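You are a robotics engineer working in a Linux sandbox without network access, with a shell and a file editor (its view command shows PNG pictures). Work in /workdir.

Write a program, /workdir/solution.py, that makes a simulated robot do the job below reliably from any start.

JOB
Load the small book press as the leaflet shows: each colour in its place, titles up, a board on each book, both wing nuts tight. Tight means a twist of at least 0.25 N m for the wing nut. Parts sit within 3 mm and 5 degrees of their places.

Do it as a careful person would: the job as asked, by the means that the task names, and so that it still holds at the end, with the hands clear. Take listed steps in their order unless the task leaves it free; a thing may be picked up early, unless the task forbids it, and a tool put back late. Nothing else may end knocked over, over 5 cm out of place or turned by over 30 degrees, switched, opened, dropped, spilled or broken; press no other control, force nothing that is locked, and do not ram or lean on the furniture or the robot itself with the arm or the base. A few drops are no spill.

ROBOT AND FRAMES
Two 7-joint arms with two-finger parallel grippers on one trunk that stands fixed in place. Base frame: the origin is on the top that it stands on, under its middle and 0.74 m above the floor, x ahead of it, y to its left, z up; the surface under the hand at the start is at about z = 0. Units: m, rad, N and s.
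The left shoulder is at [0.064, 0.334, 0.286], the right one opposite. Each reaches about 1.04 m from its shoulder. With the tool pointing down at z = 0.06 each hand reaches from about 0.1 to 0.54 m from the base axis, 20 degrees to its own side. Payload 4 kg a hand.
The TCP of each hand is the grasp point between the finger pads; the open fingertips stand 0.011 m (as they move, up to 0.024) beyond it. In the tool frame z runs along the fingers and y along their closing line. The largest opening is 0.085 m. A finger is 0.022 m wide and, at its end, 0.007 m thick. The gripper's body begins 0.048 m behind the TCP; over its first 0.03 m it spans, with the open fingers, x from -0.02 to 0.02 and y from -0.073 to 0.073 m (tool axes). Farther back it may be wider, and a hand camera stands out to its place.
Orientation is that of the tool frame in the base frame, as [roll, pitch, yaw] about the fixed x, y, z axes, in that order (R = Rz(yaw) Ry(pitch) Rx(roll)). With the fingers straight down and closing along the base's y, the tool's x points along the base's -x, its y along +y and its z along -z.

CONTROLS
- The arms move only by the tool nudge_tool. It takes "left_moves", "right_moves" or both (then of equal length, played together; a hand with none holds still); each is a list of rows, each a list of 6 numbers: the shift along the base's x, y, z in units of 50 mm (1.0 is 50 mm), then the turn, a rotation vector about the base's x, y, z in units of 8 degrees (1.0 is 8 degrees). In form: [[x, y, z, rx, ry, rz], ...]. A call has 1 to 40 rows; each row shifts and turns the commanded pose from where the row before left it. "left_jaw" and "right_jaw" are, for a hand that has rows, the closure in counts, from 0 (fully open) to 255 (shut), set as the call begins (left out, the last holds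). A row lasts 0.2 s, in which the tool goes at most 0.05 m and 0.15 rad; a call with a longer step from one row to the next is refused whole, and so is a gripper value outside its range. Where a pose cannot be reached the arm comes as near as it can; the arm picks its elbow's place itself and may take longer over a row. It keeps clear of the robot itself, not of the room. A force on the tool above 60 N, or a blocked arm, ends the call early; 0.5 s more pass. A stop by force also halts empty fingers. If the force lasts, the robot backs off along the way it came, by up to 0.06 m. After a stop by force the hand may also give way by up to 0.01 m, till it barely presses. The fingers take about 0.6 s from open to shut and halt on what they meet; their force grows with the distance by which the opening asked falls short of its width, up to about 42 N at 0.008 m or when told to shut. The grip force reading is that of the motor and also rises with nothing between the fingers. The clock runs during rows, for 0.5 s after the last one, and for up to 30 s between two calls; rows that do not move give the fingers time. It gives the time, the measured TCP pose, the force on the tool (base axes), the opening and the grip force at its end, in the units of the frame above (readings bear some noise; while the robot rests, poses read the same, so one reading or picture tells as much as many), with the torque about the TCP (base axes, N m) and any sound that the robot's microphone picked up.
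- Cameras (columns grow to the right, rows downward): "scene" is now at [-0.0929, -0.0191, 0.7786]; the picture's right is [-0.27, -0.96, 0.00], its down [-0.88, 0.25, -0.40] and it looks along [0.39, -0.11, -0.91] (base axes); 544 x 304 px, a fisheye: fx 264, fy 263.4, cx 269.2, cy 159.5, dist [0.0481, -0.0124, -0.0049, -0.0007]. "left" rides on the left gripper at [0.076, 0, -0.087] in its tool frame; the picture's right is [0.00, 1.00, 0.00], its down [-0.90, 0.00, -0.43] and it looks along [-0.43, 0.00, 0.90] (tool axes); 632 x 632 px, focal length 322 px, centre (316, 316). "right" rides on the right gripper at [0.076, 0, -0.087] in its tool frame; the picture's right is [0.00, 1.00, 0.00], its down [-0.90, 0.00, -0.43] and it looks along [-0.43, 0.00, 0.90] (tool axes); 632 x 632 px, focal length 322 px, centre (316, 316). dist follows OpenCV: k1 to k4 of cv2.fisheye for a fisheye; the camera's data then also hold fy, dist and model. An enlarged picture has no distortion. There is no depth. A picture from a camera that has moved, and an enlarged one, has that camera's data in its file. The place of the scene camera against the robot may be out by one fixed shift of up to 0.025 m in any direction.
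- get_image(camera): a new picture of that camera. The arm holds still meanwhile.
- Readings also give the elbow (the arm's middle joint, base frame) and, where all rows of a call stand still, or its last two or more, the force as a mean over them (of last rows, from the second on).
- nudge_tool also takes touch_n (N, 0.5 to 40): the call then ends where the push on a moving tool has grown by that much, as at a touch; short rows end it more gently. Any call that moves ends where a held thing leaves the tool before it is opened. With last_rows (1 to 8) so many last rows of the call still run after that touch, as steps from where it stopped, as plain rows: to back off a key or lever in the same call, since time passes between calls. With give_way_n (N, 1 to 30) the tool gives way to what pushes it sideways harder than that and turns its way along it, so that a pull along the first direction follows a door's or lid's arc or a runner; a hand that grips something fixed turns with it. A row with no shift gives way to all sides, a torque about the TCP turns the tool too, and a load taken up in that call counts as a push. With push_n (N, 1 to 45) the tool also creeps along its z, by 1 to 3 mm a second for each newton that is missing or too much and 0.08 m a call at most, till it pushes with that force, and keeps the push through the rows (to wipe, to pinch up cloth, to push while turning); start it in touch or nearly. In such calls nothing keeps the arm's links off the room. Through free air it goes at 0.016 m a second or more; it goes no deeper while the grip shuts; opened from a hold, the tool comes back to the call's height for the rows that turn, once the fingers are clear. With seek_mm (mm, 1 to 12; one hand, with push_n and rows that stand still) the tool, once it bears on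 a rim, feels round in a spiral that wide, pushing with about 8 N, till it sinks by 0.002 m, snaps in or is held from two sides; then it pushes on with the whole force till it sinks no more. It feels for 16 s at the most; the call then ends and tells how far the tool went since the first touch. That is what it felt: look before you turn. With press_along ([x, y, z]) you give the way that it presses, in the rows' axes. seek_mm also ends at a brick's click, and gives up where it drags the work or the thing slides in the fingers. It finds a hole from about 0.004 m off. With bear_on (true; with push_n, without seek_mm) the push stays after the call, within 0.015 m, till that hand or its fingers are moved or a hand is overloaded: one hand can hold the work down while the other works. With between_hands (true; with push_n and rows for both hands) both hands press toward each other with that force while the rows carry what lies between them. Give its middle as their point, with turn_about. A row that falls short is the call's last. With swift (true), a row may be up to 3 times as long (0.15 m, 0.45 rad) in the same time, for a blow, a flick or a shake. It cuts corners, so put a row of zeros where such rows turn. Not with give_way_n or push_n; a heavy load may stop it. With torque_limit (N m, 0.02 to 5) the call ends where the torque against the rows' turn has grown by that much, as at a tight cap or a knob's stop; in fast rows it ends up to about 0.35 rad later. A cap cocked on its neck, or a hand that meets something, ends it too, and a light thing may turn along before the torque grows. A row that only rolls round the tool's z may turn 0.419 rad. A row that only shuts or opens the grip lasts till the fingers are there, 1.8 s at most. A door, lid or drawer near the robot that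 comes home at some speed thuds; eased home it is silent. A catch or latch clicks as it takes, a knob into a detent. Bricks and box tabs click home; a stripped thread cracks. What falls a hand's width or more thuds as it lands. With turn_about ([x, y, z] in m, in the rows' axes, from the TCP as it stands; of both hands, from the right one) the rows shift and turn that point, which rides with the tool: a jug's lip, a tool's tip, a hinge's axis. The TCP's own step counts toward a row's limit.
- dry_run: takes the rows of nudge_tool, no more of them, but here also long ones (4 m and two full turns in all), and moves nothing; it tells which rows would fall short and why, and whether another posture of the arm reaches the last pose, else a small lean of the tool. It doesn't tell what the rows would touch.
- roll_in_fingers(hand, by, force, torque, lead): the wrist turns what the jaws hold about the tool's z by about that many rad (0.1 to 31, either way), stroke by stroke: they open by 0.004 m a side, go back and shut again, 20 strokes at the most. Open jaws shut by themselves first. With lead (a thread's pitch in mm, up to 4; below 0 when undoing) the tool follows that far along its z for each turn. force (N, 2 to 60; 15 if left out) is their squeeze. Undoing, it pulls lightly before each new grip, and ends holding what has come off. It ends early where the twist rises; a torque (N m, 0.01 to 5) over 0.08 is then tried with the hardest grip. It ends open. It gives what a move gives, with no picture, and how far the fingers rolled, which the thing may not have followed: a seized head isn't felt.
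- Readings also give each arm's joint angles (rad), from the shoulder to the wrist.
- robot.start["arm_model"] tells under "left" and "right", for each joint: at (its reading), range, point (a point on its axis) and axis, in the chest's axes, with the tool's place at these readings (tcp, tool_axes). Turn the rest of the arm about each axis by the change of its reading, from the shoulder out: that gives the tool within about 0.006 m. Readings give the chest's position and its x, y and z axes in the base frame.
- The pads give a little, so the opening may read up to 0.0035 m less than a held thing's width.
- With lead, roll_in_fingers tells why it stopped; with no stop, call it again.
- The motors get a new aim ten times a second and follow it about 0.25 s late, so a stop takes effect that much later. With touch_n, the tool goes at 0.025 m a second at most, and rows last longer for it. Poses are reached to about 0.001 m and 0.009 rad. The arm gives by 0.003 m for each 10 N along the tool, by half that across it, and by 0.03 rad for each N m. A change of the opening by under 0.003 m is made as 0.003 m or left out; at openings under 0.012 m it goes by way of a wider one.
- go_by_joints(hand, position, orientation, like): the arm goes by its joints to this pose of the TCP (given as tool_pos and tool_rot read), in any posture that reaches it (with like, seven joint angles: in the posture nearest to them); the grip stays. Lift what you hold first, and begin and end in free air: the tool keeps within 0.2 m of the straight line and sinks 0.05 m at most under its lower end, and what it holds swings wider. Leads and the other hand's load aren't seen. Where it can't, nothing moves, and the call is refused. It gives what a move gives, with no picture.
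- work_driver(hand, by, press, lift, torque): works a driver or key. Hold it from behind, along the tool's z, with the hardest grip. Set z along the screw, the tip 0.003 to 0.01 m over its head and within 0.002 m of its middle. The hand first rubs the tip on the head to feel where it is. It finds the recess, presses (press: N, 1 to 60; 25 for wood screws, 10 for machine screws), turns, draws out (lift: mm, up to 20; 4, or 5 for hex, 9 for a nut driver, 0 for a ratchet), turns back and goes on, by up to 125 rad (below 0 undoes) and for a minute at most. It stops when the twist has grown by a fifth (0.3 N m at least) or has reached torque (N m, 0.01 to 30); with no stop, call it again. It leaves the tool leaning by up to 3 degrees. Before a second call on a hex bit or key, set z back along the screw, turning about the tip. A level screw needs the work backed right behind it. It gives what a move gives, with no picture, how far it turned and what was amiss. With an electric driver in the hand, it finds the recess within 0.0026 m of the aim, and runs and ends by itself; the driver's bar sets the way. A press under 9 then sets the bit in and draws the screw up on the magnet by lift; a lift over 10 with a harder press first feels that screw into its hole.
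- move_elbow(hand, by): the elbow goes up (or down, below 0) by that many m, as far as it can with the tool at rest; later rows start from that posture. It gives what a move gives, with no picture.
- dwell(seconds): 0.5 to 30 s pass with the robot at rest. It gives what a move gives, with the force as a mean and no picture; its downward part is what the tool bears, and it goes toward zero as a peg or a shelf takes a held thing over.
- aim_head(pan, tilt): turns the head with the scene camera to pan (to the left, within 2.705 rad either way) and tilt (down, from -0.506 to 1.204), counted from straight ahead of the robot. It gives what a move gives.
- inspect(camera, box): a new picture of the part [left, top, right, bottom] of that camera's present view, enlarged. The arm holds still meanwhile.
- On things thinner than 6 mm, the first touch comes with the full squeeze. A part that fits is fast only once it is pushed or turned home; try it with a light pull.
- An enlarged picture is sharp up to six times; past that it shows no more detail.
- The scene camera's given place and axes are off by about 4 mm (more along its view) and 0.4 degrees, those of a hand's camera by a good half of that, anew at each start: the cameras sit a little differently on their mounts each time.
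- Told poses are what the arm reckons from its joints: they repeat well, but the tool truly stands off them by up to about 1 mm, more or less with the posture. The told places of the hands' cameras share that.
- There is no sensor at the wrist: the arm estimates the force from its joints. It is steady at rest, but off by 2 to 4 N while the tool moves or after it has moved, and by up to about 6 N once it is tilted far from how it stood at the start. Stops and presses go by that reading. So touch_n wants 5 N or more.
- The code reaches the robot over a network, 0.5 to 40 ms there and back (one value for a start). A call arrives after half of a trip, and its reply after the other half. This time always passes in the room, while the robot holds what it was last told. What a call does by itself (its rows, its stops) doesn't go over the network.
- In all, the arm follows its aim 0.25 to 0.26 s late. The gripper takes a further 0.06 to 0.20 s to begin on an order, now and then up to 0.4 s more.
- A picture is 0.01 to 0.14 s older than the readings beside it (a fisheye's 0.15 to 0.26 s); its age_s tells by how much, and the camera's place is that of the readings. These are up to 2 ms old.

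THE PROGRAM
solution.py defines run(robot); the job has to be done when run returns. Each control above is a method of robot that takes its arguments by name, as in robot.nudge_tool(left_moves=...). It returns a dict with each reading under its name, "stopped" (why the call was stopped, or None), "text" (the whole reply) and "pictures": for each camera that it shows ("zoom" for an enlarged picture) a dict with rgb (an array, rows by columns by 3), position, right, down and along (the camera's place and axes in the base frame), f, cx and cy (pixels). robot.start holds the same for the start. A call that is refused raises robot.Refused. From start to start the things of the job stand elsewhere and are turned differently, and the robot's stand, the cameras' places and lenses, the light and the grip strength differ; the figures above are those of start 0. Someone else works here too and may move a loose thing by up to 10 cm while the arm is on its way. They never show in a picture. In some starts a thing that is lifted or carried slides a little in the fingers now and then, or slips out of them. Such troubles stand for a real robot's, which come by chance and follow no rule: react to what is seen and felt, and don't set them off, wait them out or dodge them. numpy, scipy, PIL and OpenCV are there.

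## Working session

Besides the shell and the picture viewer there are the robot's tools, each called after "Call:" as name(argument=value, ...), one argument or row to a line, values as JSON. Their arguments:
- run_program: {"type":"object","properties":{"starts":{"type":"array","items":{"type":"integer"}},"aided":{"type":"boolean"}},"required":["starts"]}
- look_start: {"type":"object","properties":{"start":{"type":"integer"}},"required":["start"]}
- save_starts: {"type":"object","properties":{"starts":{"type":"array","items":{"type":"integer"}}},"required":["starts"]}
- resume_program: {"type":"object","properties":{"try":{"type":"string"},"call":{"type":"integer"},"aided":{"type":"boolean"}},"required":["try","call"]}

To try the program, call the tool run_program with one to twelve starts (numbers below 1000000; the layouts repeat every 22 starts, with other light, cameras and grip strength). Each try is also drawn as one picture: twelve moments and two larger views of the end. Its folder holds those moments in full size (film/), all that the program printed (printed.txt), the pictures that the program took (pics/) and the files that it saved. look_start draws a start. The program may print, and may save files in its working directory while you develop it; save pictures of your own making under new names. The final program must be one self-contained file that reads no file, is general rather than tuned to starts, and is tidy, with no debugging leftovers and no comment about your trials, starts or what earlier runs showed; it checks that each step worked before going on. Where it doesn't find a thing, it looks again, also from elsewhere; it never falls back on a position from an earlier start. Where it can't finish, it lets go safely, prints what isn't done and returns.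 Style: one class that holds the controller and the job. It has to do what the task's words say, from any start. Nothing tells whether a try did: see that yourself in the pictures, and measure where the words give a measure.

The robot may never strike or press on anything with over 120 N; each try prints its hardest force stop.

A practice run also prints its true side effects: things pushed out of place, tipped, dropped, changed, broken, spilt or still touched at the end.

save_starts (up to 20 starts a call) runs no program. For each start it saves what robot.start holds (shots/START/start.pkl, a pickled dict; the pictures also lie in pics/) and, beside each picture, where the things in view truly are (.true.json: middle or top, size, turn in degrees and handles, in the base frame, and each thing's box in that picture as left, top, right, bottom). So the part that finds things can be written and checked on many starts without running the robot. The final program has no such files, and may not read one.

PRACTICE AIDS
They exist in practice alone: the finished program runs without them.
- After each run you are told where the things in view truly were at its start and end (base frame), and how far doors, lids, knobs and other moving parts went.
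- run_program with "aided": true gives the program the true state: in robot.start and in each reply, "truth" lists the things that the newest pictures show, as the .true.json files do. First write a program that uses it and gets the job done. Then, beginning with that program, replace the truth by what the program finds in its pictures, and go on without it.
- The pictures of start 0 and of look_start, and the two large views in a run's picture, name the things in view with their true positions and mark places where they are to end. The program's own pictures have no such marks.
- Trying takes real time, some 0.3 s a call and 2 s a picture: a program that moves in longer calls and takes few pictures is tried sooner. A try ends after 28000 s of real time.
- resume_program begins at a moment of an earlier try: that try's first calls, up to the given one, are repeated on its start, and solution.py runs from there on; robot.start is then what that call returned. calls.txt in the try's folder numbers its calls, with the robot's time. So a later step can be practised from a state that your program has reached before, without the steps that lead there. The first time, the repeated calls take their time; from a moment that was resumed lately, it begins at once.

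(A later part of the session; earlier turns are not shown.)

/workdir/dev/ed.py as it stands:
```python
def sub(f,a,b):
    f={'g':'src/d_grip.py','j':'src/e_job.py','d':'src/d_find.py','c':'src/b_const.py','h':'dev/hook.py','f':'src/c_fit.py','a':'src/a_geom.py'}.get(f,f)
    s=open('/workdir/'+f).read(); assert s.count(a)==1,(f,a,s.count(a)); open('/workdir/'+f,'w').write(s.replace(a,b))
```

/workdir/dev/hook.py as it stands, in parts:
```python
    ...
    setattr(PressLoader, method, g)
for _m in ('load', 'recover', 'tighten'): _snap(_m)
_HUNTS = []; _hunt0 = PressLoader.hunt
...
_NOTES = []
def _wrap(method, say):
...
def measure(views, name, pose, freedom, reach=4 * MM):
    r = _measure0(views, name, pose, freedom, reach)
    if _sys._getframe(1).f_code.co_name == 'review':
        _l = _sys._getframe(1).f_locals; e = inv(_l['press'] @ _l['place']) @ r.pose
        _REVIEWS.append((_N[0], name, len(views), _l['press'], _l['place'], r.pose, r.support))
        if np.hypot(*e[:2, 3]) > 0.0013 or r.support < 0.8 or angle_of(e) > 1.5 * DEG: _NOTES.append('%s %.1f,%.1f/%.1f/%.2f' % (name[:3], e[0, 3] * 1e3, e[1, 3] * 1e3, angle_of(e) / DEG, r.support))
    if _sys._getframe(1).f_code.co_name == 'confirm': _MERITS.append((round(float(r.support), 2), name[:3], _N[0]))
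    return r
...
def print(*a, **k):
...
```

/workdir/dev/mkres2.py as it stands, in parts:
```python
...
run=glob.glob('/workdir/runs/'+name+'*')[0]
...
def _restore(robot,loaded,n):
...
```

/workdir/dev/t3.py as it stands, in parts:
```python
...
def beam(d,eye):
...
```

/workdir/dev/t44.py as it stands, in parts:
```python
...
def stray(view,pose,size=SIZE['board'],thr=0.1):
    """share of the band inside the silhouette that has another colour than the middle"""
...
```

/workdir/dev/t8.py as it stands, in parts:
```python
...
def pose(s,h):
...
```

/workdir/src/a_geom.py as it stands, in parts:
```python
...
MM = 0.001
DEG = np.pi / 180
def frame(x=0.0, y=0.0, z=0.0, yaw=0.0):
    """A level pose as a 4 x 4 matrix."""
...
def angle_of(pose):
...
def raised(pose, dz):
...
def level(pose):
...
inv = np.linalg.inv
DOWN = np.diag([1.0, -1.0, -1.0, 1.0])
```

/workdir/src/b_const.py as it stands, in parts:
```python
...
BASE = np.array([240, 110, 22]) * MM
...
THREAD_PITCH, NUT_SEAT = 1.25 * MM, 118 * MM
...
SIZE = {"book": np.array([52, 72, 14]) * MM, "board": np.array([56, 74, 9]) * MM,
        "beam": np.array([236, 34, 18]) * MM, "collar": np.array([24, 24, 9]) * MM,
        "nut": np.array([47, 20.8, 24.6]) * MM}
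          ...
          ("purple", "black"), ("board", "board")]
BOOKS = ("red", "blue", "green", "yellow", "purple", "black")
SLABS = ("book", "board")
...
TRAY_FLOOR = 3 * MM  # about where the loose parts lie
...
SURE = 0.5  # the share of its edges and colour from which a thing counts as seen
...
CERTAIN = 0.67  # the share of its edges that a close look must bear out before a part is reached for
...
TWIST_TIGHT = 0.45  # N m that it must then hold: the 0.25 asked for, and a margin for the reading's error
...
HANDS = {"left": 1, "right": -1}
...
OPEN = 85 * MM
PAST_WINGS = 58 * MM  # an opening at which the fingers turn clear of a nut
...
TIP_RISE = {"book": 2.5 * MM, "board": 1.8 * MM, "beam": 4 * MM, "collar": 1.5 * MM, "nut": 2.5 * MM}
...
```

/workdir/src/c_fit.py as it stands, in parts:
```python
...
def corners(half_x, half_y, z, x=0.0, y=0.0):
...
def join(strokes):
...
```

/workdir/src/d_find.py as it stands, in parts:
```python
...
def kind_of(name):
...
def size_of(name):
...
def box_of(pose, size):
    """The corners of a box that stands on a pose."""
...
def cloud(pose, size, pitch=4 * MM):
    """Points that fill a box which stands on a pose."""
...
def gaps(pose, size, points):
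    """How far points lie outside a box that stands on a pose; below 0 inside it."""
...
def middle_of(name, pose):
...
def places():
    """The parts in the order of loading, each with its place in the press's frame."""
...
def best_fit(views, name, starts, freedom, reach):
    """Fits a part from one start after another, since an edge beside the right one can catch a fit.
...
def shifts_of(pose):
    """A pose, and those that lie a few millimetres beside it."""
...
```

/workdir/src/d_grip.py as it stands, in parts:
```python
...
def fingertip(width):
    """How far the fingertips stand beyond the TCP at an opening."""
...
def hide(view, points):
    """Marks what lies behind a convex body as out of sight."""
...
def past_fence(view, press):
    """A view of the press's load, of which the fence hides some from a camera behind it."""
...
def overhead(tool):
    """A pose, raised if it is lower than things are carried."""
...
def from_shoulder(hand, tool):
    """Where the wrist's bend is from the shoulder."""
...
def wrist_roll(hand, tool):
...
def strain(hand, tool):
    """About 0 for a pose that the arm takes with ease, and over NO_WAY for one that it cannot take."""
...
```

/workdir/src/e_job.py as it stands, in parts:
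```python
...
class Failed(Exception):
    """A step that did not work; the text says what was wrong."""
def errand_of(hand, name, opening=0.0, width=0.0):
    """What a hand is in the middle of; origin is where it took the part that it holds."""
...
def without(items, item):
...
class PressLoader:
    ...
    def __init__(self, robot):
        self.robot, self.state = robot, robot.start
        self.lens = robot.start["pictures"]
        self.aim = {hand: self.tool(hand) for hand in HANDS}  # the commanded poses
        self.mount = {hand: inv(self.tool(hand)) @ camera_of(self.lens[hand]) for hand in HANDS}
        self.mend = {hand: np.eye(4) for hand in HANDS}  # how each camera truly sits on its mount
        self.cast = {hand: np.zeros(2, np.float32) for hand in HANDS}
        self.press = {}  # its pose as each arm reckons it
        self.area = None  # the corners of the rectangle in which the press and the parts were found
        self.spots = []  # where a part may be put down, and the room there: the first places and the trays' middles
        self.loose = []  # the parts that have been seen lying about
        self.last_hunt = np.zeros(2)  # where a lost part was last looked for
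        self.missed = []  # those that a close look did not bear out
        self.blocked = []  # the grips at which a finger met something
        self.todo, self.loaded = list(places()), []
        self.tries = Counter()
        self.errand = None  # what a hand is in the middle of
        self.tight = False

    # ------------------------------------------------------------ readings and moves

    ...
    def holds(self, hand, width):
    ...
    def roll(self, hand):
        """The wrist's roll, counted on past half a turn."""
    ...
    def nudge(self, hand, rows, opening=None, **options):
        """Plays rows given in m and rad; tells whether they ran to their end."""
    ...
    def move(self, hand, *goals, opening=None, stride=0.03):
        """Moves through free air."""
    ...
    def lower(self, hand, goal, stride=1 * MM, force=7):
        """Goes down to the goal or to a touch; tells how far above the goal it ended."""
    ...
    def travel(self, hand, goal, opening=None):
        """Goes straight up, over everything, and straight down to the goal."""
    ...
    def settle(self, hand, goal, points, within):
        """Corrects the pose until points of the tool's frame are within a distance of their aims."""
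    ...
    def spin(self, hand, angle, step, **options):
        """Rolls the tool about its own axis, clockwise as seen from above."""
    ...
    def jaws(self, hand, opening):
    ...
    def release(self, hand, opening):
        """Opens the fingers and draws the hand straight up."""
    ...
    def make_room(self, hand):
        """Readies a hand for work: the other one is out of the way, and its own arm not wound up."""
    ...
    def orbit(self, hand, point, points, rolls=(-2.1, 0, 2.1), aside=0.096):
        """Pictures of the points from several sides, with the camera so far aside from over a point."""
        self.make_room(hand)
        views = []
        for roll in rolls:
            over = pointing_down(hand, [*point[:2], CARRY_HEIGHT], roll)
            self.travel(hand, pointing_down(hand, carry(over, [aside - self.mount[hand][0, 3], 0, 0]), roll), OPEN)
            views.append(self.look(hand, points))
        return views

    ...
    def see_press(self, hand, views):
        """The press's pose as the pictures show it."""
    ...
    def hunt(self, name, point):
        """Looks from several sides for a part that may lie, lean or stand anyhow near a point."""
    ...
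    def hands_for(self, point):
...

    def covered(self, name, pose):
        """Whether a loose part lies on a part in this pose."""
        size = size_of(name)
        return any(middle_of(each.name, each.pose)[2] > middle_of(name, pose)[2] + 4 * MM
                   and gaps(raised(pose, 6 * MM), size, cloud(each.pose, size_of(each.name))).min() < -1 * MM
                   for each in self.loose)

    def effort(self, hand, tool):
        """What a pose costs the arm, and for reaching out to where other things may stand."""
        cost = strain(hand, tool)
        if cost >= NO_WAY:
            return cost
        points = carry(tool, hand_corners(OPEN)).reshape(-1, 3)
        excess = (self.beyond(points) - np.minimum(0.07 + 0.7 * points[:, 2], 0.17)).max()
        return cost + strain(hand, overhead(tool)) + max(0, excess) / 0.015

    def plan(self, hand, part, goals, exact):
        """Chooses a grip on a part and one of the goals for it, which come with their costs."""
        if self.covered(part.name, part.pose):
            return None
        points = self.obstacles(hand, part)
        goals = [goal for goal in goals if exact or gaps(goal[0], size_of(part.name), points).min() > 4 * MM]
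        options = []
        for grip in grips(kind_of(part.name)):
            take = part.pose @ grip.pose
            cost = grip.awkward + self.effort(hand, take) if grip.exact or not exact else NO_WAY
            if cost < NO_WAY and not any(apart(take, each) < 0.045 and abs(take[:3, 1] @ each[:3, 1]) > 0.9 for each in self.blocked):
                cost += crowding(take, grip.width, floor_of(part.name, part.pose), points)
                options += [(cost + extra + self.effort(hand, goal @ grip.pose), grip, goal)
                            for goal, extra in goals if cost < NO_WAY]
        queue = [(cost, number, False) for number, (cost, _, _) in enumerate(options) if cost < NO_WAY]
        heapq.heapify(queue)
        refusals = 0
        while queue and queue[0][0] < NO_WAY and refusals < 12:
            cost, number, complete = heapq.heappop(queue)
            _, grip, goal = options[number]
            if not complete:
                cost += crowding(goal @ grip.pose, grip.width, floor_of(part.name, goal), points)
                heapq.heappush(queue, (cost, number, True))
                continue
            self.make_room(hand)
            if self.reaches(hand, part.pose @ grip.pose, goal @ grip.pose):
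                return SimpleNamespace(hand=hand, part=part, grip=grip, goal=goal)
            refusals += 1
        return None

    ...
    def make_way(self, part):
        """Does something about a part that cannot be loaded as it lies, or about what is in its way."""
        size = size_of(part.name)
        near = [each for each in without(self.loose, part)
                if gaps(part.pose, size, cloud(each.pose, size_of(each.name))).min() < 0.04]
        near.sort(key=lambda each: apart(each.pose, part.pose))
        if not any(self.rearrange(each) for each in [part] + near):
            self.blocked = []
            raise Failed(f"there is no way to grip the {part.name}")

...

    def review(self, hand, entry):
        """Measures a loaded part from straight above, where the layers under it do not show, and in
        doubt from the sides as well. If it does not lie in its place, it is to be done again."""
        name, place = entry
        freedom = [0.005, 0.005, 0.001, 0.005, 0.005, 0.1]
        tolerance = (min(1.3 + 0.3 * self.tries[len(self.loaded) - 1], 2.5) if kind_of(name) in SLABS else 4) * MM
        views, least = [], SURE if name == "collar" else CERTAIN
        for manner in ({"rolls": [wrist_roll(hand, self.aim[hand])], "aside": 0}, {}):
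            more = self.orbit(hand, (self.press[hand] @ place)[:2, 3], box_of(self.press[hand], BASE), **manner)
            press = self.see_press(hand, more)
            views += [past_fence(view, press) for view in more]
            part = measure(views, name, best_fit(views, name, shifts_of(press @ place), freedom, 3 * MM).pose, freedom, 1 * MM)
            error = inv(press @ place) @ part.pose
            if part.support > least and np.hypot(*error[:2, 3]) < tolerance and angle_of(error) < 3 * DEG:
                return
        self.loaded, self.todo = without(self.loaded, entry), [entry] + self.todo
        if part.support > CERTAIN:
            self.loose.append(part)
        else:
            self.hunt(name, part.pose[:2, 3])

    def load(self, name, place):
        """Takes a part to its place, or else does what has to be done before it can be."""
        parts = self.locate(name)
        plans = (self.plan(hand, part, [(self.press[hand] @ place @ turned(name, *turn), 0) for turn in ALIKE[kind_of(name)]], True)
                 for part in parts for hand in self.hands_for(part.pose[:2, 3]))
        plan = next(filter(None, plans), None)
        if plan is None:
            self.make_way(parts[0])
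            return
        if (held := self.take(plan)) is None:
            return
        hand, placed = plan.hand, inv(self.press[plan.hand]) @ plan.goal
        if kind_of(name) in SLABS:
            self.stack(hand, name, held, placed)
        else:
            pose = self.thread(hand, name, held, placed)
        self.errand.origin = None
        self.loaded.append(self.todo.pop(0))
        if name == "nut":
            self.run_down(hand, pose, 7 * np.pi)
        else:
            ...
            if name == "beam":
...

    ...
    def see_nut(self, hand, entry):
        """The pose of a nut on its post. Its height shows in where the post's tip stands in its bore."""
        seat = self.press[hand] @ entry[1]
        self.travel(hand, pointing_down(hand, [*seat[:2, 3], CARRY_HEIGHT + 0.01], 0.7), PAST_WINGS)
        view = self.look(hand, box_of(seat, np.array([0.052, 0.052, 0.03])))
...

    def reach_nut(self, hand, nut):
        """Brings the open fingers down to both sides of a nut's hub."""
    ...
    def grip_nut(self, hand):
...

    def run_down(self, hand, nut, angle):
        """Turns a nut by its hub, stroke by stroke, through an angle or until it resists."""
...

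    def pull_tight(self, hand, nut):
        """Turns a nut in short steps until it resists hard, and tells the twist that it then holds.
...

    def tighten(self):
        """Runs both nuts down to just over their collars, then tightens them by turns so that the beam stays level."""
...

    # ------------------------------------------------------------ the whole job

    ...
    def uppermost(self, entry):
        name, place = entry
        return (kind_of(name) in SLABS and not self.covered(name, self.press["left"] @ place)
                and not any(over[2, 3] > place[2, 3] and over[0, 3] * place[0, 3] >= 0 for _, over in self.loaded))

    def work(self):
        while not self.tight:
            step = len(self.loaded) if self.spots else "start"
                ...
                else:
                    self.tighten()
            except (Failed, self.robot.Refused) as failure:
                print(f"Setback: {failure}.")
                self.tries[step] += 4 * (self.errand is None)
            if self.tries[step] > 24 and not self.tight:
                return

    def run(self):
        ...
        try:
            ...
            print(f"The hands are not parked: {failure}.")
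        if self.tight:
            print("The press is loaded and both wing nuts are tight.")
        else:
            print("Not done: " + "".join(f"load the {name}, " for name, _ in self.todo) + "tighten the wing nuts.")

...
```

Call:
resume_program(
  try="043_start67",
  call=609,
  aided=true,
)

```text
start 67: the program ran to its end; ended at 1901 s after 136 calls; force stops 0; side effects: none; picture: runs/047_start67/film.png
truly, at the start (base frame, m): small book press middle [0.328, -0.129, 0.066], turned -129.0 degrees; miniature book middle [0.37, 0.17, 0.011], turned -88.0 degrees; pressing board middle [0.272, -0.328, 0.009], turned -92.0 degrees; miniature book middle [0.272, 0.252, 0.011], turned -93.0 degrees; pressing board middle [0.272, -0.41, 0.009], turned -89.0 degrees; miniature book middle [0.272, 0.088, 0.011], turned -89.0 degrees; pressing board middle [0.272, -0.492, 0.009], turned -87.0 degrees; miniature book middle [0.37, 0.088, 0.011], turned -88.0 degrees; pressing board middle [0.37, -0.328, 0.009], turned -92.0 degrees; miniature book middle [0.272, 0.17, 0.011], turned -93.0 degrees; pressing board middle [0.37, -0.41, 0.009], turned -89.0 degrees; miniature book middle [0.37, 0.252, 0.011], turned -89.0 degrees; pressing board middle [0.37, -0.492, 0.009], turned -87.0 degrees; press beam middle [0.453, -0.41, 0.013], turned -90.0 degrees; steel collar middle [0.45, 0.195, 0.009], turned -90.0 degrees; steel collar middle [0.45, 0.145, 0.009], turned -90.0 degrees
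truly, at the end (base frame, m): small book press middle [0.328, -0.129, 0.066], turned -129.0 degrees; miniature book middle [0.356, -0.096, 0.029], turned -129.0 degrees; pressing board middle [0.356, -0.096, 0.086], turned -129.0 degrees; miniature book middle [0.302, -0.161, 0.029], turned -129.0 degrees; pressing board middle [0.303, -0.162, 0.04], turned -130.0 degrees; miniature book middle [0.355, -0.096, 0.052], turned -129.0 degrees; pressing board middle [0.356, -0.096, 0.063], turned -129.0 degrees; miniature book middle [0.303, -0.162, 0.052], turned -129.0 degrees; pressing board middle [0.305, -0.161, 0.063], turned -129.0 degrees; miniature book middle [0.355, -0.096, 0.075], turned -129.0 degrees; pressing board middle [0.334, -0.154, 0.086], turned -133.0 degrees; miniature book middle [0.313, -0.158, 0.075], turned -130.0 degrees; pressing board middle [0.356, -0.096, 0.04], turned -129.0 degrees; press beam middle [0.329, -0.129, 0.1], turned 51.0 degrees; steel collar middle [0.264, -0.208, 0.113], turned -130.0 degrees; steel collar middle [0.393, -0.05, 0.113], turned -99.0 degrees
@88 0.9 T0.10 1253 316,-159 303,-161 356,-96 355,-96
[639] g-0.3@88 1.4 T0.14 1282 318,-158 303,-161 356,-96 355,-96
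[655] g0.1@104 0.0 T-0.04 1329 320,-158 304,-161 356,-96 355,-96
[658] g0.1@104 0.5 T0.10 1358 321,-157 305,-161 356,-96 355,-96
[661] g0.1@104 0.9 T0.08 1386 325,-157 305,-161 356,-96 355,-96
[664] g0.1@104 1.4 T-0.08 1415 328,-156 307,-160 356,-96 355,-96
[667] g0.1@104 1.8 T0.01 1444 332,-155 310,-159 356,-96 355,-96
[668]   stopped: in row 8 (left hand): the torque grew by the amount asked; the ced pose is n
[670] g0.1@104 2.2 T0.29 1473 334,-154 311,-159 356,-96 355,-96
[687] g-0.2@29 0.0 T-0.06 1521 334,-154 313,-158 356,-96 355,-96
[690] g-0.2@29 0.5 T0.01 1551 334,-154 313,-158 356,-96 355,-96
[691]   stopped: in row 4 (left hand): the torque grew by the amount asked; the ced pose is n
[693] g-0.2@29 0.9 T0.25 1578 334,-154 313,-158 356,-96 355,-96
[694]   stopped: in row 3 (left hand): the torque grew by the amount asked; the ced pose is n
[696] g-0.2@29 1.4 T0.16 1605 334,-154 313,-158 356,-96 355,-96
[697]   stopped: in row 3 (left hand): the torque grew by the amount asked; the ced pose is n
[699] g-0.2@29 1.8 T0.25 1631 334,-154 313,-158 356,-96 355,-96
[700]   stopped: in row 3 (left hand): the torque grew by the amount asked; the ced pose is n
[702] g-0.2@29 2.2 T0.34 1658 334,-154 313,-158 356,-96 355,-96
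[703]   stopped: in row 3 (left hand): the torque grew by the amount asked; the ced pose is n
[705] g-0.2@29 2.7 T0.03 1684 334,-154 313,-158 356,-96 355,-96
[706]   stopped: in row 3 (left hand): the torque grew by the amount asked; the ced pose is n
[722] g0.2@0 0.0 T-0.04 1729 334,-154 313,-158 356,-96 355,-96
[725] g0.2@0 0.5 T0.04 1758 334,-154 313,-158 356,-96 355,-96
[728] g0.2@0 0.9 T-0.24 1787 334,-154 313,-158 356,-96 355,-96
[729]   stopped: in row 3 (left hand): the torque grew by the amount asked; the ced pose is n
[731] g0.2@0 1.4 T-0.04 1814 334,-154 313,-158 356,-96 355,-96
[732]   stopped: in row 3 (left hand): the torque grew by the amount asked; the ced pose is n
[734] g0.2@0 1.8 T-0.03 1841 334,-154 313,-158 356,-96 355,-96
[737] g0.2@0 2.2 T-0.09 1870 334,-154 313,-158 356,-96 355,-96
[738]   stopped: in row 2 (left hand): the torque grew by the amount asked; the ced pose is n
[740] g0.2@0 2.7 T-0.05 1897 334,-154 313,-158 356,-96 355,-96
[741]   stopped: in row 3 (left hand): the torque grew by the amount asked; the ced pose is n
g-0.3@88 | g0.1@104 | g-0.2@29 | g0.2@0 least confirms []
calls 743 cpu 3
```

```bash
cd /workdir && head -14 runs/047_start67/printed.txt
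```

```text
[611] start 1150 305,-161 302,-161 356,-96 355,-96
[630] g-0.3@88 0.0 T0.02 1195 308,-161 302,-161 356,-96 355,-96
[633] g-0.3@88 0.5 T0.01 1224 312,-160 303,-161 356,-96 355,-96
[636] g-0.3@88 0.9 T0.10 1253 316,-159 303,-161 356,-96 355,-96
[639] g-0.3@88 1.4 T0.14 1282 318,-158 303,-161 356,-96 355,-96
[655] g0.1@104 0.0 T-0.04 1329 320,-158 304,-161 356,-96 355,-96
[658] g0.1@104 0.5 T0.10 1358 321,-157 305,-161 356,-96 355,-96
[661] g0.1@104 0.9 T0.08 1386 325,-157 305,-161 356,-96 355,-96
[664] g0.1@104 1.4 T-0.08 1415 328,-156 307,-160 356,-96 355,-96
[667] g0.1@104 1.8 T0.01 1444 332,-155 310,-159 356,-96 355,-96
[668]   stopped: in row 8 (left hand): the torque grew by the amount asked; the ced pose is n
[670] g0.1@104 2.2 T0.29 1473 334,-154 311,-159 356,-96 355,-96
[687] g-0.2@29 0.0 T-0.06 1521 334,-154 313,-158 356,-96 355,-96
[690] g-0.2@29 0.5 T0.01 1551 334,-154 313,-158 356,-96 355,-96
```

```bash
cd /workdir && python - <<'E'
import sys
sys.path.insert(0,'dev')
from ed import sub
sub('j','''        """Runs both nuts down to just over their collars, then tightens them by turns so that the beam stays level."""''',
'''        """Tightens the nuts by turns so that the beam stays level. They first go down briskly until they
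        resist, since boards may wander while the beam bears on them but lightly."""''')
sub('j','''            if gap > (1.5 if visit > 5 else 0.6) * MM:
                self.run_down(hand, nut, gap / THREAD_PITCH * 2 * np.pi)
''','''            if visit < len(NUT_GAPS) or gap > 1.5 * MM:
                self.run_down(hand, nut, (gap - (NUT_GAPS[visit] if visit < len(NUT_GAPS) else 0)) / THREAD_PITCH * 2 * np.pi)
''')
sub('c','''TWIST_AIM = ''','''NUT_GAPS = np.array([0.7, -0.1, -1.3, -1.3]) * MM  # over their seats, to which the nuts are run down by turns
TWIST_AIM = ''')
E
cat > dev/x1.py <<'E'
def tops(r):
    T=r['truth']; T=T['things'] if isinstance(T,dict) else T
    return ' '.join('%d,%d'%tuple(np.rint(np.array(t['centre'][:2])*1e3)) for t in sorted(T,key=lambda t:(t['centre'][0]>0.335,-t['centre'][2])) if t['centre'][2]>0.08 and t['name'] in('pressing board','miniature book'))
for _m in ('run_down','pull_tight'): _wrap(_m,lambda s,a,r,t:_NOTES.append('%.0fs %s'%(s.state['clock'],tops(s.robot.get_image(camera='scene')))))
def _run0(robot):
    x=_restore(robot,17,533)
    x.tighten()
E
python dev/mkres2.py 043_start67 0.328,-0.129,-129 dev/x1.py
```

```text
left 0.997716894977169 [ 328.92 -128.15   -0.09] -129.14119532544865 [ 0.33 -1.81 -1.35]
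right 0.9638263665594855 [ 327.97 -128.89    0.77] -128.89092070305387 [ 0.96 -1.48  2.7 ]
```

Call:
resume_program(
  try="043_start67",
  call=534,
  aided=true,
)

```text
start 67: the program ran to its end; ended at 1294 s after 201 calls; force stops 0; side effects: none; picture: runs/048_start67/film.png
truly, at the start (base frame, m): small book press middle [0.328, -0.129, 0.066], turned -129.0 degrees; miniature book middle [0.37, 0.17, 0.011], turned -88.0 degrees; pressing board middle [0.272, -0.328, 0.009], turned -92.0 degrees; miniature book middle [0.272, 0.252, 0.011], turned -93.0 degrees; pressing board middle [0.272, -0.41, 0.009], turned -89.0 degrees; miniature book middle [0.272, 0.088, 0.011], turned -89.0 degrees; pressing board middle [0.272, -0.492, 0.009], turned -87.0 degrees; miniature book middle [0.37, 0.088, 0.011], turned -88.0 degrees; pressing board middle [0.37, -0.328, 0.009], turned -92.0 degrees; miniature book middle [0.272, 0.17, 0.011], turned -93.0 degrees; pressing board middle [0.37, -0.41, 0.009], turned -89.0 degrees; miniature book middle [0.37, 0.252, 0.011], turned -89.0 degrees; pressing board middle [0.37, -0.492, 0.009], turned -87.0 degrees; press beam middle [0.453, -0.41, 0.013], turned -90.0 degrees; steel collar middle [0.45, 0.195, 0.009], turned -90.0 degrees; steel collar middle [0.45, 0.145, 0.009], turned -90.0 degrees
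truly, at the end (base frame, m): small book press middle [0.328, -0.129, 0.066], turned -129.0 degrees; miniature book middle [0.355, -0.096, 0.029], turned -129.0 degrees; pressing board middle [0.356, -0.096, 0.086], turned -129.0 degrees; miniature book middle [0.302, -0.162, 0.029], turned -129.0 degrees; pressing board middle [0.303, -0.162, 0.04], turned -130.0 degrees; miniature book middle [0.355, -0.096, 0.052], turned -129.0 degrees; pressing board middle [0.356, -0.097, 0.063], turned -129.0 degrees; miniature book middle [0.302, -0.162, 0.052], turned -129.0 degrees; pressing board middle [0.302, -0.162, 0.063], turned -129.0 degrees; miniature book middle [0.355, -0.096, 0.075], turned -129.0 degrees; pressing board middle [0.304, -0.162, 0.086], turned -129.0 degrees; miniature book middle [0.302, -0.161, 0.075], turned -129.0 degrees; pressing board middle [0.356, -0.096, 0.04], turned -129.0 degrees; press beam middle [0.329, -0.129, 0.1], turned 51.0 degrees; steel collar middle [0.265, -0.208, 0.113], turned -129.0 degrees; steel collar middle [0.393, -0.05, 0.113], turned -99.0 degrees
[621]   stopped: in row 7 (left hand): the torque grew by the amount asked; the ced pose is n
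[633]   stopped: in row 15 (left hand): the torque grew by the amount asked; the ded pose is 
g3.3@137 | 1063s 303,-162 356,-96 | g2.8@133 | 1133s 303,-162 356,-96 | g0.7@115 | 1174s 304,-162 356,-96 | g-0.3@29 | 1195s 304,-162 356,-96 | g0.6@2 | T0.80 | 1227s 304,-162 356,-96 | g-0.4@91 | T0.64 | 1262s 304,-162 356,-96 | g0.5@1 | T0.97 | 1294s 304,-162 356,-96 least confirms []
calls 732 cpu 4
```

```bash
cd /workdir && cp -r src old/src_0700 && python - <<'E'
import sys,re
sys.path.insert(0,'dev')
from ed import sub
sub('j','''        self.tight = False

''','''        self.tight = self.square = self.reopened = False  # square: the boards under the beam lie in their places

''')
sub('j','''    def covered(self, name, pose):
        """Whether a loose part lies on a part in this pose."""
        size = size_of(name)
        return any(middle_of(each.name, each.pose)[2] > middle_of(name, pose)[2] + 4 * MM
                   and gaps(raised(pose, 6 * MM), size, cloud(each.pose, size_of(each.name))).min() < -1 * MM
                   for each in self.loose)
''','''    def covers(self, name, pose):
        """The loose parts that lie on a part in this pose."""
        return [each for each in self.loose if middle_of(each.name, each.pose)[2] > middle_of(name, pose)[2] + 4 * MM
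                and gaps(raised(pose, 10 * MM), size_of(name), cloud(each.pose, size_of(each.name))).min() < -1 * MM]
''')
sub('j','if self.covered(part.name, part.pose):','if self.covers(part.name, part.pose):')
sub('j','not self.covered(name,','not self.covers(name,')
sub('j','''or about what is in its way."""
''','''or about what is in its way."""
        while covers := self.covers(part.name, part.pose):
            part = covers[0]
''')
s=open('src/e_job.py').read()
a=s.index('    def review(self'); b=s.index('    def load(self')
s=s[:a]+'''    def stray(self, hand, entry, tolerance):
        """Measures a loaded part from straight above, where the layers under it do not show, and in
        doubt from the sides as well. Tells what is seen of it unless it lies in its place."""
        name, place = entry
        freedom = [0.005, 0.005, 0.001, 0.005, 0.005, 0.1]
        above = [(size_of(each), over) for each, over in self.loaded if each == "beam" and over[2, 3] > place[2, 3]]
        views, least = [], SURE if name == "collar" else CERTAIN
        for manner in ({"rolls": [wrist_roll(hand, self.aim[hand])], "aside": 0}, {}):
            more = self.orbit(hand, (self.press[hand] @ place)[:2, 3], box_of(self.press[hand], BASE), **manner)
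            press = self.see_press(hand, more)
            for view, (size, over) in product(more, above):
                hide(view, box_of(press @ over, size + 2 * MM))
            views += [past_fence(view, press) for view in more]
            part = measure(views, name, best_fit(views, name, shifts_of(press @ place), freedom, 3 * MM).pose, freedom, 1 * MM)
            error = inv(press @ place) @ part.pose
            if part.support > least and np.hypot(*error[:2, 3]) < tolerance and angle_of(error) < 3 * DEG:
                return None
        return part

    def review(self, hand, entry):
        """If a loaded part does not lie in its place, it is to be done again."""
        tolerance = min(1.3 + 0.3 * self.tries[len(self.loaded) - 1], 2.5) if kind_of(entry[0]) in SLABS else 4
        if part := self.stray(hand, entry, tolerance * MM):
            self.loaded, self.todo = without(self.loaded, entry), [entry] + self.todo
            if part.support > CERTAIN:
                self.loose.append(part)
            else:
                self.hunt(part.name, part.pose[:2, 3])

'''+s[b:]
a=s.index('    def run_down(self'); b=s.index('    def pull_tight(self')
s=s[:a]+'''    def turn_nut(self, hand, nut, sink):
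        """Turns a nut by its hub, stroke by stroke, until it has sunk so far (or risen, below 0) or resists."""
        self.reach_nut(hand, nut)
        sense, angle, free = np.sign(sink), abs(sink) / THREAD_PITCH * 2 * np.pi, True
        while angle > 0.05 and free:
            if sense * self.roll(hand) < -1.2:
                self.spin(hand, -sense * np.pi, 0.4)
            self.grip_nut(hand)
            stroke_angle = min(angle, sense * self.roll(hand) + np.pi / 2)
            self.nudge(hand, [[0, 0, -sense * THREAD_PITCH * stroke_angle / (2 * np.pi), 0, 0, 0]])
            free = self.spin(hand, sense * stroke_angle, 0.2, torque_limit=TWIST_AIM if sense > 0 else 3 * TWIST_AIM)
            self.jaws(hand, PAST_WINGS)
            angle -= stroke_angle
        self.move(hand, overhead(self.aim[hand]), stride=0.02)

'''+s[b:]
a=s.index('    def tighten(self'); b=s.index('    # ------------------------------------------------------------ the whole job')
s=s[:a]+'''    def tighten(self, hand):
        """Tightens the nuts by turns so that the beam stays level. They first go down briskly until they
        resist, since a board may wander while the beam bears on it but lightly."""
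        tight_in_a_row = 0
        for visit, aim in enumerate(NUT_GAPS + [0] * 16):
            entry = self.loaded[visit % 2 - 2]
            nut = self.see_nut(hand, entry)
            gap = nut[2, 3] - (self.press[hand] @ entry[1])[2, 3]
            if visit < len(NUT_GAPS) or gap > 1.5 * MM:
                self.turn_nut(hand, nut, gap - aim)
                tight_in_a_row = 0
            else:
                tight_in_a_row = tight_in_a_row + 1 if self.pull_tight(hand, nut) > TWIST_TIGHT else 0
            if tight_in_a_row == 3:
                self.tight, self.errand = True, None
                return
        raise Failed("the wing nuts do not come tight")

    def reopen(self, hand):
        """Undoes the nuts by turns until they rise no further. All from the top books up is then to be loaded again."""
        self.tight, nuts = False, []
        for visit in range(16):
            nuts.append(self.see_nut(hand, self.loaded[visit % 2 - 2]))
            heights = np.array(nuts)[-4:, 2, 3] - NUT_SEAT
            if visit > 2 and heights.min() > 5 * MM and (heights[2:] - heights[:2]).max() < THREAD_PITCH:
                self.loaded, self.todo = self.loaded[:TOP_BOOKS], self.loaded[TOP_BOOKS:]
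                poses = [self.press[hand] @ place for _, place in self.todo[:-2]] + nuts[-2:]
                self.loose += [SimpleNamespace(name=name, pose=pose) for (name, _), pose in zip(self.todo, poses)]
                self.reopened, self.errand = True, None
                return
            self.turn_nut(hand, nuts[-1], -2 * THREAD_PITCH)
        raise Failed("the wing nuts do not come off")

    def close(self):
        """Tightens the nuts and checks the boards under the beam. If one has moved, the press is opened, but only once."""
        hand = min(HANDS, key=lambda hand: max(abs(np.linalg.norm(from_shoulder(hand, self.press[hand] @ place @ DOWN)) - 0.45)
                                               for _, place in self.loaded[-2:]))
        if not self.tight:
            self.tighten(hand)
        self.square = not any(self.stray(hand, entry, 2.7 * MM) for entry in self.loaded[TOP_BOOKS:] if entry[0] == "board")
        if not self.square and not self.reopened:
            print("Setback: a board under the beam is out of its place.")
            self.reopen(hand)
        else:
            self.ended = True

'''+s[b:]
open('src/e_job.py','w').write(s)
sub('j','self.run_down(hand, pose, 7 * np.pi)','self.turn_nut(hand, pose, 3.5 * THREAD_PITCH)')
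sub('j','''        seat = self.press[hand] @ entry[1]
''','''        self.make_room(hand)
        seat = self.press[hand] @ entry[1]
''')
sub('j','''        self.tight = self.square = self.reopened = False  # square: the boards under the beam lie in their places
''','''        self.tight = False  # both nuts have been felt to be so
        self.square = False  # the boards under the beam have been seen in their places
        self.reopened = self.ended = False
''')
sub('j','while not self.tight:','while not self.ended:')
sub('j','''                else:
                    self.tighten()''','''                else:
                    self.close()''')
sub('j','''            if self.tries[step] > 24 and not self.tight:
                return
''','''            self.ended |= self.tries[step] > 36
''')
sub('j','''        if self.tight:
            print("The press is loaded and both wing nuts are tight.")
        else:''','''        if self.square:
            print("The press is loaded and both wing nuts are tight.")
        elif self.tight:
            print("Not done: the wing nuts are tight, but the boards under the beam were not seen in their places.")
        else:''')
sub('c','NUT_GAPS = np.array([0.7, -0.1, -1.3, -1.3]) * MM ','NUT_GAPS = [0.7 * MM, -0.1 * MM, -1.3 * MM, -1.3 * MM] ')
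sub('c','''BOOKS = (''','''TOP_BOOKS = 8  # how many parts are loaded before them
BOOKS = (''')
sub('h',"('load', 'recover', 'tighten')","('load', 'recover', 'close')")
sub('h',"co_name == 'review'","co_name == 'stray'")
sub('h',"'run_down'","'turn_nut'")
sub('h',"if np.hypot(*e[:2, 3]) > 0.0013 or","if _l['above'] or np.hypot(*e[:2, 3]) > 0.0013 or")
E
cat > dev/x4.py <<'E'
def _run0(robot):
    x=_restore(robot,17,886); x.tight=True
    B=[(0.37,0.17,-88),(0.272,0.252,-93),(0.272,0.088,-89),(0.37,0.088,-88),(0.272,0.17,-93),(0.37,0.252,-89)]
    O=[(0.272,-0.328,-92),(0.272,-0.41,-89),(0.272,-0.492,-87),(0.37,-0.328,-92),(0.37,-0.41,-89),(0.37,-0.492,-87)]
    x.spots=[(frame(a,b,0.004,c*DEG),size_of(n)) for n,L in (('red',B),('board',O),('beam',[(0.453,-0.41,-90)]),('collar',[(0.45,0.195,-90),(0.45,0.145,-90)]),('nut',[(0.45,0.08,-90),(0.45,0.26,-90)])) for a,b,c in L]
    x.area=np.array([0.272,-0.492]),np.array([0.453,0.26])
    for hand in HANDS:
        if tray := [box_of(*spot) for spot in x.spots[:17] if x.hands_for(spot[0][:2, 3])[0] == hand]:
            low, high = np.min(tray, (0, 1)), np.max(tray, (0, 1))
            x.spots.append((frame(*(low + high)[:2] / 2, TRAY_FLOOR), high - low + 0.03))
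    x.run()
E
python dev/mkres2.py 043_start67 0.328,-0.129,-129 dev/x4.py; tail -8 runs/043_start67/calls.txt
```

```text
left 0.997716894977169 [ 328.92 -128.15   -0.09] -129.14119532544865 [ 0.33 -1.81 -1.35]
right 0.9638263665594855 [ 327.97 -128.89    0.77] -128.89092070305387 [ 0.96 -1.48  2.7 ]
880 1443.7 s nudge_tool
881 1444.5 s nudge_tool
882 1445.2 s nudge_tool
883 1446.0 s nudge_tool
884 1447.9 s nudge_tool
885 1449.2 s nudge_tool
886 1452.4 s nudge_tool
887 1457.8 s go_by_joints
```

Call:
resume_program(
  try="043_start67",
  call=885,
  aided=false,
)

```text
start 67: the program ran to its end; ended at 6094 s after 2406 calls; force stops 0; side effects: none; picture: runs/049_start67/film.png
truly, at the start (base frame, m): small book press middle [0.328, -0.129, 0.066], turned -129.0 degrees; miniature book middle [0.37, 0.17, 0.011], turned -88.0 degrees; pressing board middle [0.272, -0.328, 0.009], turned -92.0 degrees; miniature book middle [0.272, 0.252, 0.011], turned -93.0 degrees; pressing board middle [0.272, -0.41, 0.009], turned -89.0 degrees; miniature book middle [0.272, 0.088, 0.011], turned -89.0 degrees; pressing board middle [0.272, -0.492, 0.009], turned -87.0 degrees; miniature book middle [0.37, 0.088, 0.011], turned -88.0 degrees; pressing board middle [0.37, -0.328, 0.009], turned -92.0 degrees; miniature book middle [0.272, 0.17, 0.011], turned -93.0 degrees; pressing board middle [0.37, -0.41, 0.009], turned -89.0 degrees; miniature book middle [0.37, 0.252, 0.011], turned -89.0 degrees; pressing board middle [0.37, -0.492, 0.009], turned -87.0 degrees; press beam middle [0.453, -0.41, 0.013], turned -90.0 degrees; steel collar middle [0.45, 0.195, 0.009], turned -90.0 degrees; steel collar middle [0.45, 0.145, 0.009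], turned -90.0 degrees
truly, at the end (base frame, m): small book press middle [0.325, -0.125, 0.066], turned -128.0 degrees; miniature book middle [0.351, -0.093, 0.029], turned -128.0 degrees; pressing board middle [0.354, -0.091, 0.086], turned -127.0 degrees; miniature book middle [0.299, -0.159, 0.029], turned -128.0 degrees; pressing board middle [0.3, -0.159, 0.04], turned -129.0 degrees; miniature book middle [0.351, -0.092, 0.052], turned -128.0 degrees; pressing board middle [0.352, -0.093, 0.063], turned -128.0 degrees; miniature book middle [0.299, -0.159, 0.052], turned -128.0 degrees; pressing board middle [0.305, -0.158, 0.063], turned -127.0 degrees; miniature book middle [0.351, -0.092, 0.075], turned -128.0 degrees; pressing board middle [0.314, -0.157, 0.086], turned -133.0 degrees; miniature book middle [0.316, -0.154, 0.074], turned -129.0 degrees; pressing board middle [0.352, -0.093, 0.04], turned -128.0 degrees; press beam middle [0.326, -0.124, 0.099], turned 52.0 degrees; steel collar middle [0.263, -0.205, 0.113], turned -129.0 degrees; steel collar middle [0.388, -0.044, 0.113], turned -95.0 degrees
ew by the amount asked; the ded pose is 
[2818] Setback: a board under the beam is out of its place.
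[3278] rearrange nut True
Traceback (most recent call last):
  File "solution.py", line 1796, in run
    _run0(_Spy(robot))
    ~~~~~^^^^^^^^^^^^^
  File "solution.py", line 1825, in _run0
    x.run()
    ~~~~~^^
  File "solution.py", line 1694, in run
    self.work()
    ~~~~~~~~~^^
  File "solution.py", line 1681, in work
    self.recover()
    ~~~~~~~~~~~~^^
  File "solution.py", line 1751, in g
    return f(self, *a, **k)
  File "solution.py", line 1660, in recover
    self.hunt(errand.name, point)
    ~~~~~~~~~^^^^^^^^^^^^^^^^^^^^
  File "solution.py", line 1765, in g
    say(self, a, r, _time.process_time() - t)
    ~~~^^^^^^^^^^^^^^^^^^^^^^^^^^^^^^^^^^^^^^
  File "solution.py", line 1770, in <lambda>
    _wrap('hunt', lambda s, a, r, t: print('hunt', a[0], np.round(a[1][:2], 3), '%.0fs' % t, [(np.round(p.pose[:3, 3], 3).tolist(), round(tilt_of(p.pose) / DEG), round(float(p.support), 2)) for p in s.loose if p.name == a[0]][-1:]))
                                                                                                                                                                              ^^^^^^^^^
AttributeError: 'types.SimpleNamespace' object has no attribute 'support'

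boa -1.6,1.5/0.1/1.00 | boa -3.3,5.6/0.4/0.50 | boa 0.2,9.3/0.6/0.39 | g-0.0@12 | g-0.5@118 | g2.1@159 | g1.7@118 | g4.6@162 | g4.5@118 | g1.3@165 | g6.6@120 | g5.1@155 | g4.9@131 | g4.9@157 | g5.1@146 | g5.0@166 | g5.0@165 | g2.7@171 | g5.2@163 | g5.1@179 | g5.1@174 | g3.3@169 | g2.0@114 | g-0.4@118 | T0.86 | g0.1@74 | T0.48 | g-0.4@118 | T0.83 | boa -1.4,1.5/0.1/1.00 | boa -4.5,7.8/0.3/0.55 | boa 1.2,-0.2/0.5/0.39 | g-0.4@118 | g-0.2@57 | g1.8@86 | g2.4@58 | g4.2@84 | g4.8@57 | g0.7@84 | g4.8@58 | g4.7@77 | g5.2@65 | g4.8@82 | g4.6@71 | g7.2@91 | g5.0@84 | g1.2@89 | g4.8@91 | g4.7@87 | g4.5@100 | g3.4@12 | g2.4@23 | g-0.6@173 | T0.56 | g0.8@144 | T0.41 | g-0.6@173 | T0.66 | g0.3@76 | T0.47 | g-0.6@173 | T0.81 | boa -3.1,2.4/0.7/1.00 | boa -3.1,2.4/0.7/0.83 | g-0.5@179 | g-0.6@179 | g-0.5@179 | g-0.6@180 | g-0.3@57 | g1.0@161 | g0.6@119 | g0.1@95 | T0.78 | g-0.2@112 | T0.62 | g-0.1@94 | T0.93 | boa -2.4,2.2/0.6/1.00 | boa -2.8,1.4/0.6/0.83 | g-0.3@94 | g-0.3@103 | g1.8@62 | g2.1@103 | g4.4@62 | g4.7@104 | g5.1@61 | g1.3@104 | g4.9@62 | g6.7@114 | g3.5@62 | g6.5@118 | g4.7@75 | g6.4@120 | g4.7@84 least confirms [(0.71, 'nut', 3271), (0.82, 'nut', 3268)]
calls 3290 cpu 63
```

```bash
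cd /workdir && python - <<'E'
import sys,re
sys.path.insert(0,'dev')
from ed import sub
old=open('old/src_0700/e_job.py').read()
s=open('src/e_job.py').read()
a=s.index('    def covers(self'); b=s.index('    def effort(self')
s=s[:a]+old[old.index('    def covered(self'):old.index('    def effort(self')]+s[b:]
s=s.replace('''        while covers := self.covers(part.name, part.pose):
            part = covers[0]
''','').replace('self.covers(','self.covered(')
a=s.index('    def reopen(self'); b=s.index('    # ------------------------------------------------------------ the whole job')
s=s[:a]+'''    def set_right(self, hand, board):
        """Takes a board by its ends, astride the eased beam, lifts it off its book and lays it in its place."""
        length = SIZE["board"][1]
        grip = min((frame(z=TIP_RISE["board"] + fingertip(length), yaw=yaw) @ DOWN for yaw in (0, np.pi)),
                   key=lambda grip: strain(hand, board.place @ grip))
        take, goal = level(board.pose) @ grip, level(board.place) @ grip
        take[2, 3] = goal[2, 3]
        points = corners(*SIZE["board"][:2] / 2, 0)
        self.errand = errand_of(hand, None, OPEN)
        self.travel(hand, take, OPEN)
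        self.settle(hand, take, points, 0.6 * MM)
        self.jaws(hand, length - 10 * MM)
        if not self.holds(hand, length):
            raise Failed("the board is not in the fingers")
        self.move(hand, raised(take, 1 * MM), raised(goal, 1 * MM), stride=1 * MM)
        self.settle(hand, raised(goal, 1 * MM), points, 0.6 * MM)
        self.lower(hand, goal)
        self.release(hand, OPEN)
        self.errand = None

    def close(self):
        """Tightens the nuts and checks the boards under the beam. If one has wandered, the nuts are eased for it."""
        nuts, boards = self.loaded[-2:], [entry for entry in self.loaded if entry[0] == "board"][-2:]
        hand = min(HANDS, key=lambda hand: max(abs(np.linalg.norm(from_shoulder(hand, self.press[hand] @ place @ DOWN)) - 0.45)
                                               for _, place in nuts))
        if not self.tight:
            self.tighten(hand)
        strays = [board for entry in boards if (board := self.stray(hand, entry, 2.5 * MM))]
        self.square = not strays
        self.ended = self.tries["easing"] == 3 or not any(board.support > CERTAIN for board in strays)
        if self.ended:
            return
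        print("Setback: a board under the beam is out of its place.")
        self.tight = False
        self.tries["easing"] += 1
        for entry in nuts:
            self.turn_nut(hand, self.see_nut(hand, entry), -2 * THREAD_PITCH)
        for entry in boards * 2:
            if (board := self.stray(hand, entry, 1.3 * MM)) and board.support > CERTAIN:
                self.set_right(hand, board)

'''+s[b:]
open('src/e_job.py','w').write(s)
sub('j','        self.reopened = self.ended = False\n','        self.ended = False\n')
sub('j','self.tries[step] > 36','self.tries[step] > 24')
sub('j','''            error = inv(press @ place) @ part.pose
''','''            part.place = press @ place
            error = inv(part.place) @ part.pose
''')
sub('c','''TOP_BOOKS = 8  # how many parts are loaded before them
''','')
sub('h',"round(float(p.support), 2))","round(float(getattr(p, 'support', 0)), 2))")
E
cat > dev/x4.py <<'E'
def tops(r):
    T=r['truth']; T=T['things'] if isinstance(T,dict) else T
    return ' '.join('%d,%d'%tuple(np.rint(np.array(t['centre'][:2])*1e3)) for t in sorted(T,key=lambda t:(t['centre'][0]>0.335,-t['centre'][2])) if t['centre'][2]>0.07 and t['name'] in('pressing board','miniature book'))
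for _m in ('turn_nut','set_right','tighten'): _wrap(_m,lambda s,a,r,t,m=_m:_NOTES.append('%s %.0fs %s'%(m[:3],s.state['clock'],tops(s.robot.get_image(camera='scene')))))
def _run0(robot):
    x=_restore(robot,17,659)
    x.run()
E
python dev/mkres2.py 043_start67 0.328,-0.129,-129 dev/x4.py
```

```text
left 0.997716894977169 [ 328.92 -128.15   -0.09] -129.14119532544865 [ 0.33 -1.81 -1.35]
right 0.9638263665594855 [ 327.97 -128.89    0.77] -128.89092070305387 [ 0.96 -1.48  2.7 ]
```

Call:
resume_program(
  try="043_start67",
  call=659,
  aided=true,
)

```text
start 67: the program ran to its end; ended at 1460 s after 191 calls; force stops 0; side effects: none; picture: runs/050_start67/film.png
truly, at the start (base frame, m): small book press middle [0.328, -0.129, 0.066], turned -129.0 degrees; miniature book middle [0.37, 0.17, 0.011], turned -88.0 degrees; pressing board middle [0.272, -0.328, 0.009], turned -92.0 degrees; miniature book middle [0.272, 0.252, 0.011], turned -93.0 degrees; pressing board middle [0.272, -0.41, 0.009], turned -89.0 degrees; miniature book middle [0.272, 0.088, 0.011], turned -89.0 degrees; pressing board middle [0.272, -0.492, 0.009], turned -87.0 degrees; miniature book middle [0.37, 0.088, 0.011], turned -88.0 degrees; pressing board middle [0.37, -0.328, 0.009], turned -92.0 degrees; miniature book middle [0.272, 0.17, 0.011], turned -93.0 degrees; pressing board middle [0.37, -0.41, 0.009], turned -89.0 degrees; miniature book middle [0.37, 0.252, 0.011], turned -89.0 degrees; pressing board middle [0.37, -0.492, 0.009], turned -87.0 degrees; press beam middle [0.453, -0.41, 0.013], turned -90.0 degrees; steel collar middle [0.45, 0.195, 0.009], turned -90.0 degrees; steel collar middle [0.45, 0.145, 0.009], turned -90.0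 degrees
truly, at the end (base frame, m): small book press middle [0.328, -0.129, 0.066], turned -129.0 degrees; miniature book middle [0.355, -0.096, 0.029], turned -129.0 degrees; pressing board middle [0.356, -0.096, 0.086], turned -129.0 degrees; miniature book middle [0.302, -0.162, 0.029], turned -129.0 degrees; pressing board middle [0.303, -0.162, 0.04], turned -129.0 degrees; miniature book middle [0.355, -0.096, 0.052], turned -129.0 degrees; pressing board middle [0.355, -0.096, 0.063], turned -129.0 degrees; miniature book middle [0.302, -0.162, 0.052], turned -129.0 degrees; pressing board middle [0.303, -0.162, 0.063], turned -129.0 degrees; miniature book middle [0.355, -0.096, 0.075], turned -129.0 degrees; pressing board middle [0.314, -0.159, 0.086], turned -129.0 degrees; miniature book middle [0.303, -0.161, 0.075], turned -129.0 degrees; pressing board middle [0.356, -0.096, 0.04], turned -129.0 degrees; press beam middle [0.328, -0.129, 0.1], turned 51.0 degrees; steel collar middle [0.265, -0.208, 0.113], turned -129.0 degrees; steel collar middle [0.393, -0.05, 0.113], turned -99.0 degrees
[717]   stopped: in row 7 (left hand): the torque grew by the amount asked; the ced pose is n
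[734]   stopped: in row 11 (left hand): the torque grew by the amount asked; the ded pose is 
[848] Not done: the wing nuts are tight, but the boards under the beam were not sheir places.
g-0.4@17 | tur 1241s 310,-160 303,-161 356,-96 355,-96 | g0.2@105 | tur 1267s 310,-160 303,-161 356,-96 355,-96 | g0.7@130 | tur 1304s 313,-160 303,-161 356,-96 355,-96 | g-0.2@17 | tur 1328s 313,-159 303,-161 356,-96 355,-96 | g-0.2@9 | T0.77 | g-0.4@120 | T0.81 | g-0.3@8 | T0.98 | tig 1431s 314,-159 303,-161 356,-96 355,-96 | boa -1.5,1.5/0.1/1.00 | boa -4.8,8.3/0.4/0.81 | boa 0.2,7.4/0.5/0.57 | Jl848 least confirms []
calls 848 cpu 6
```

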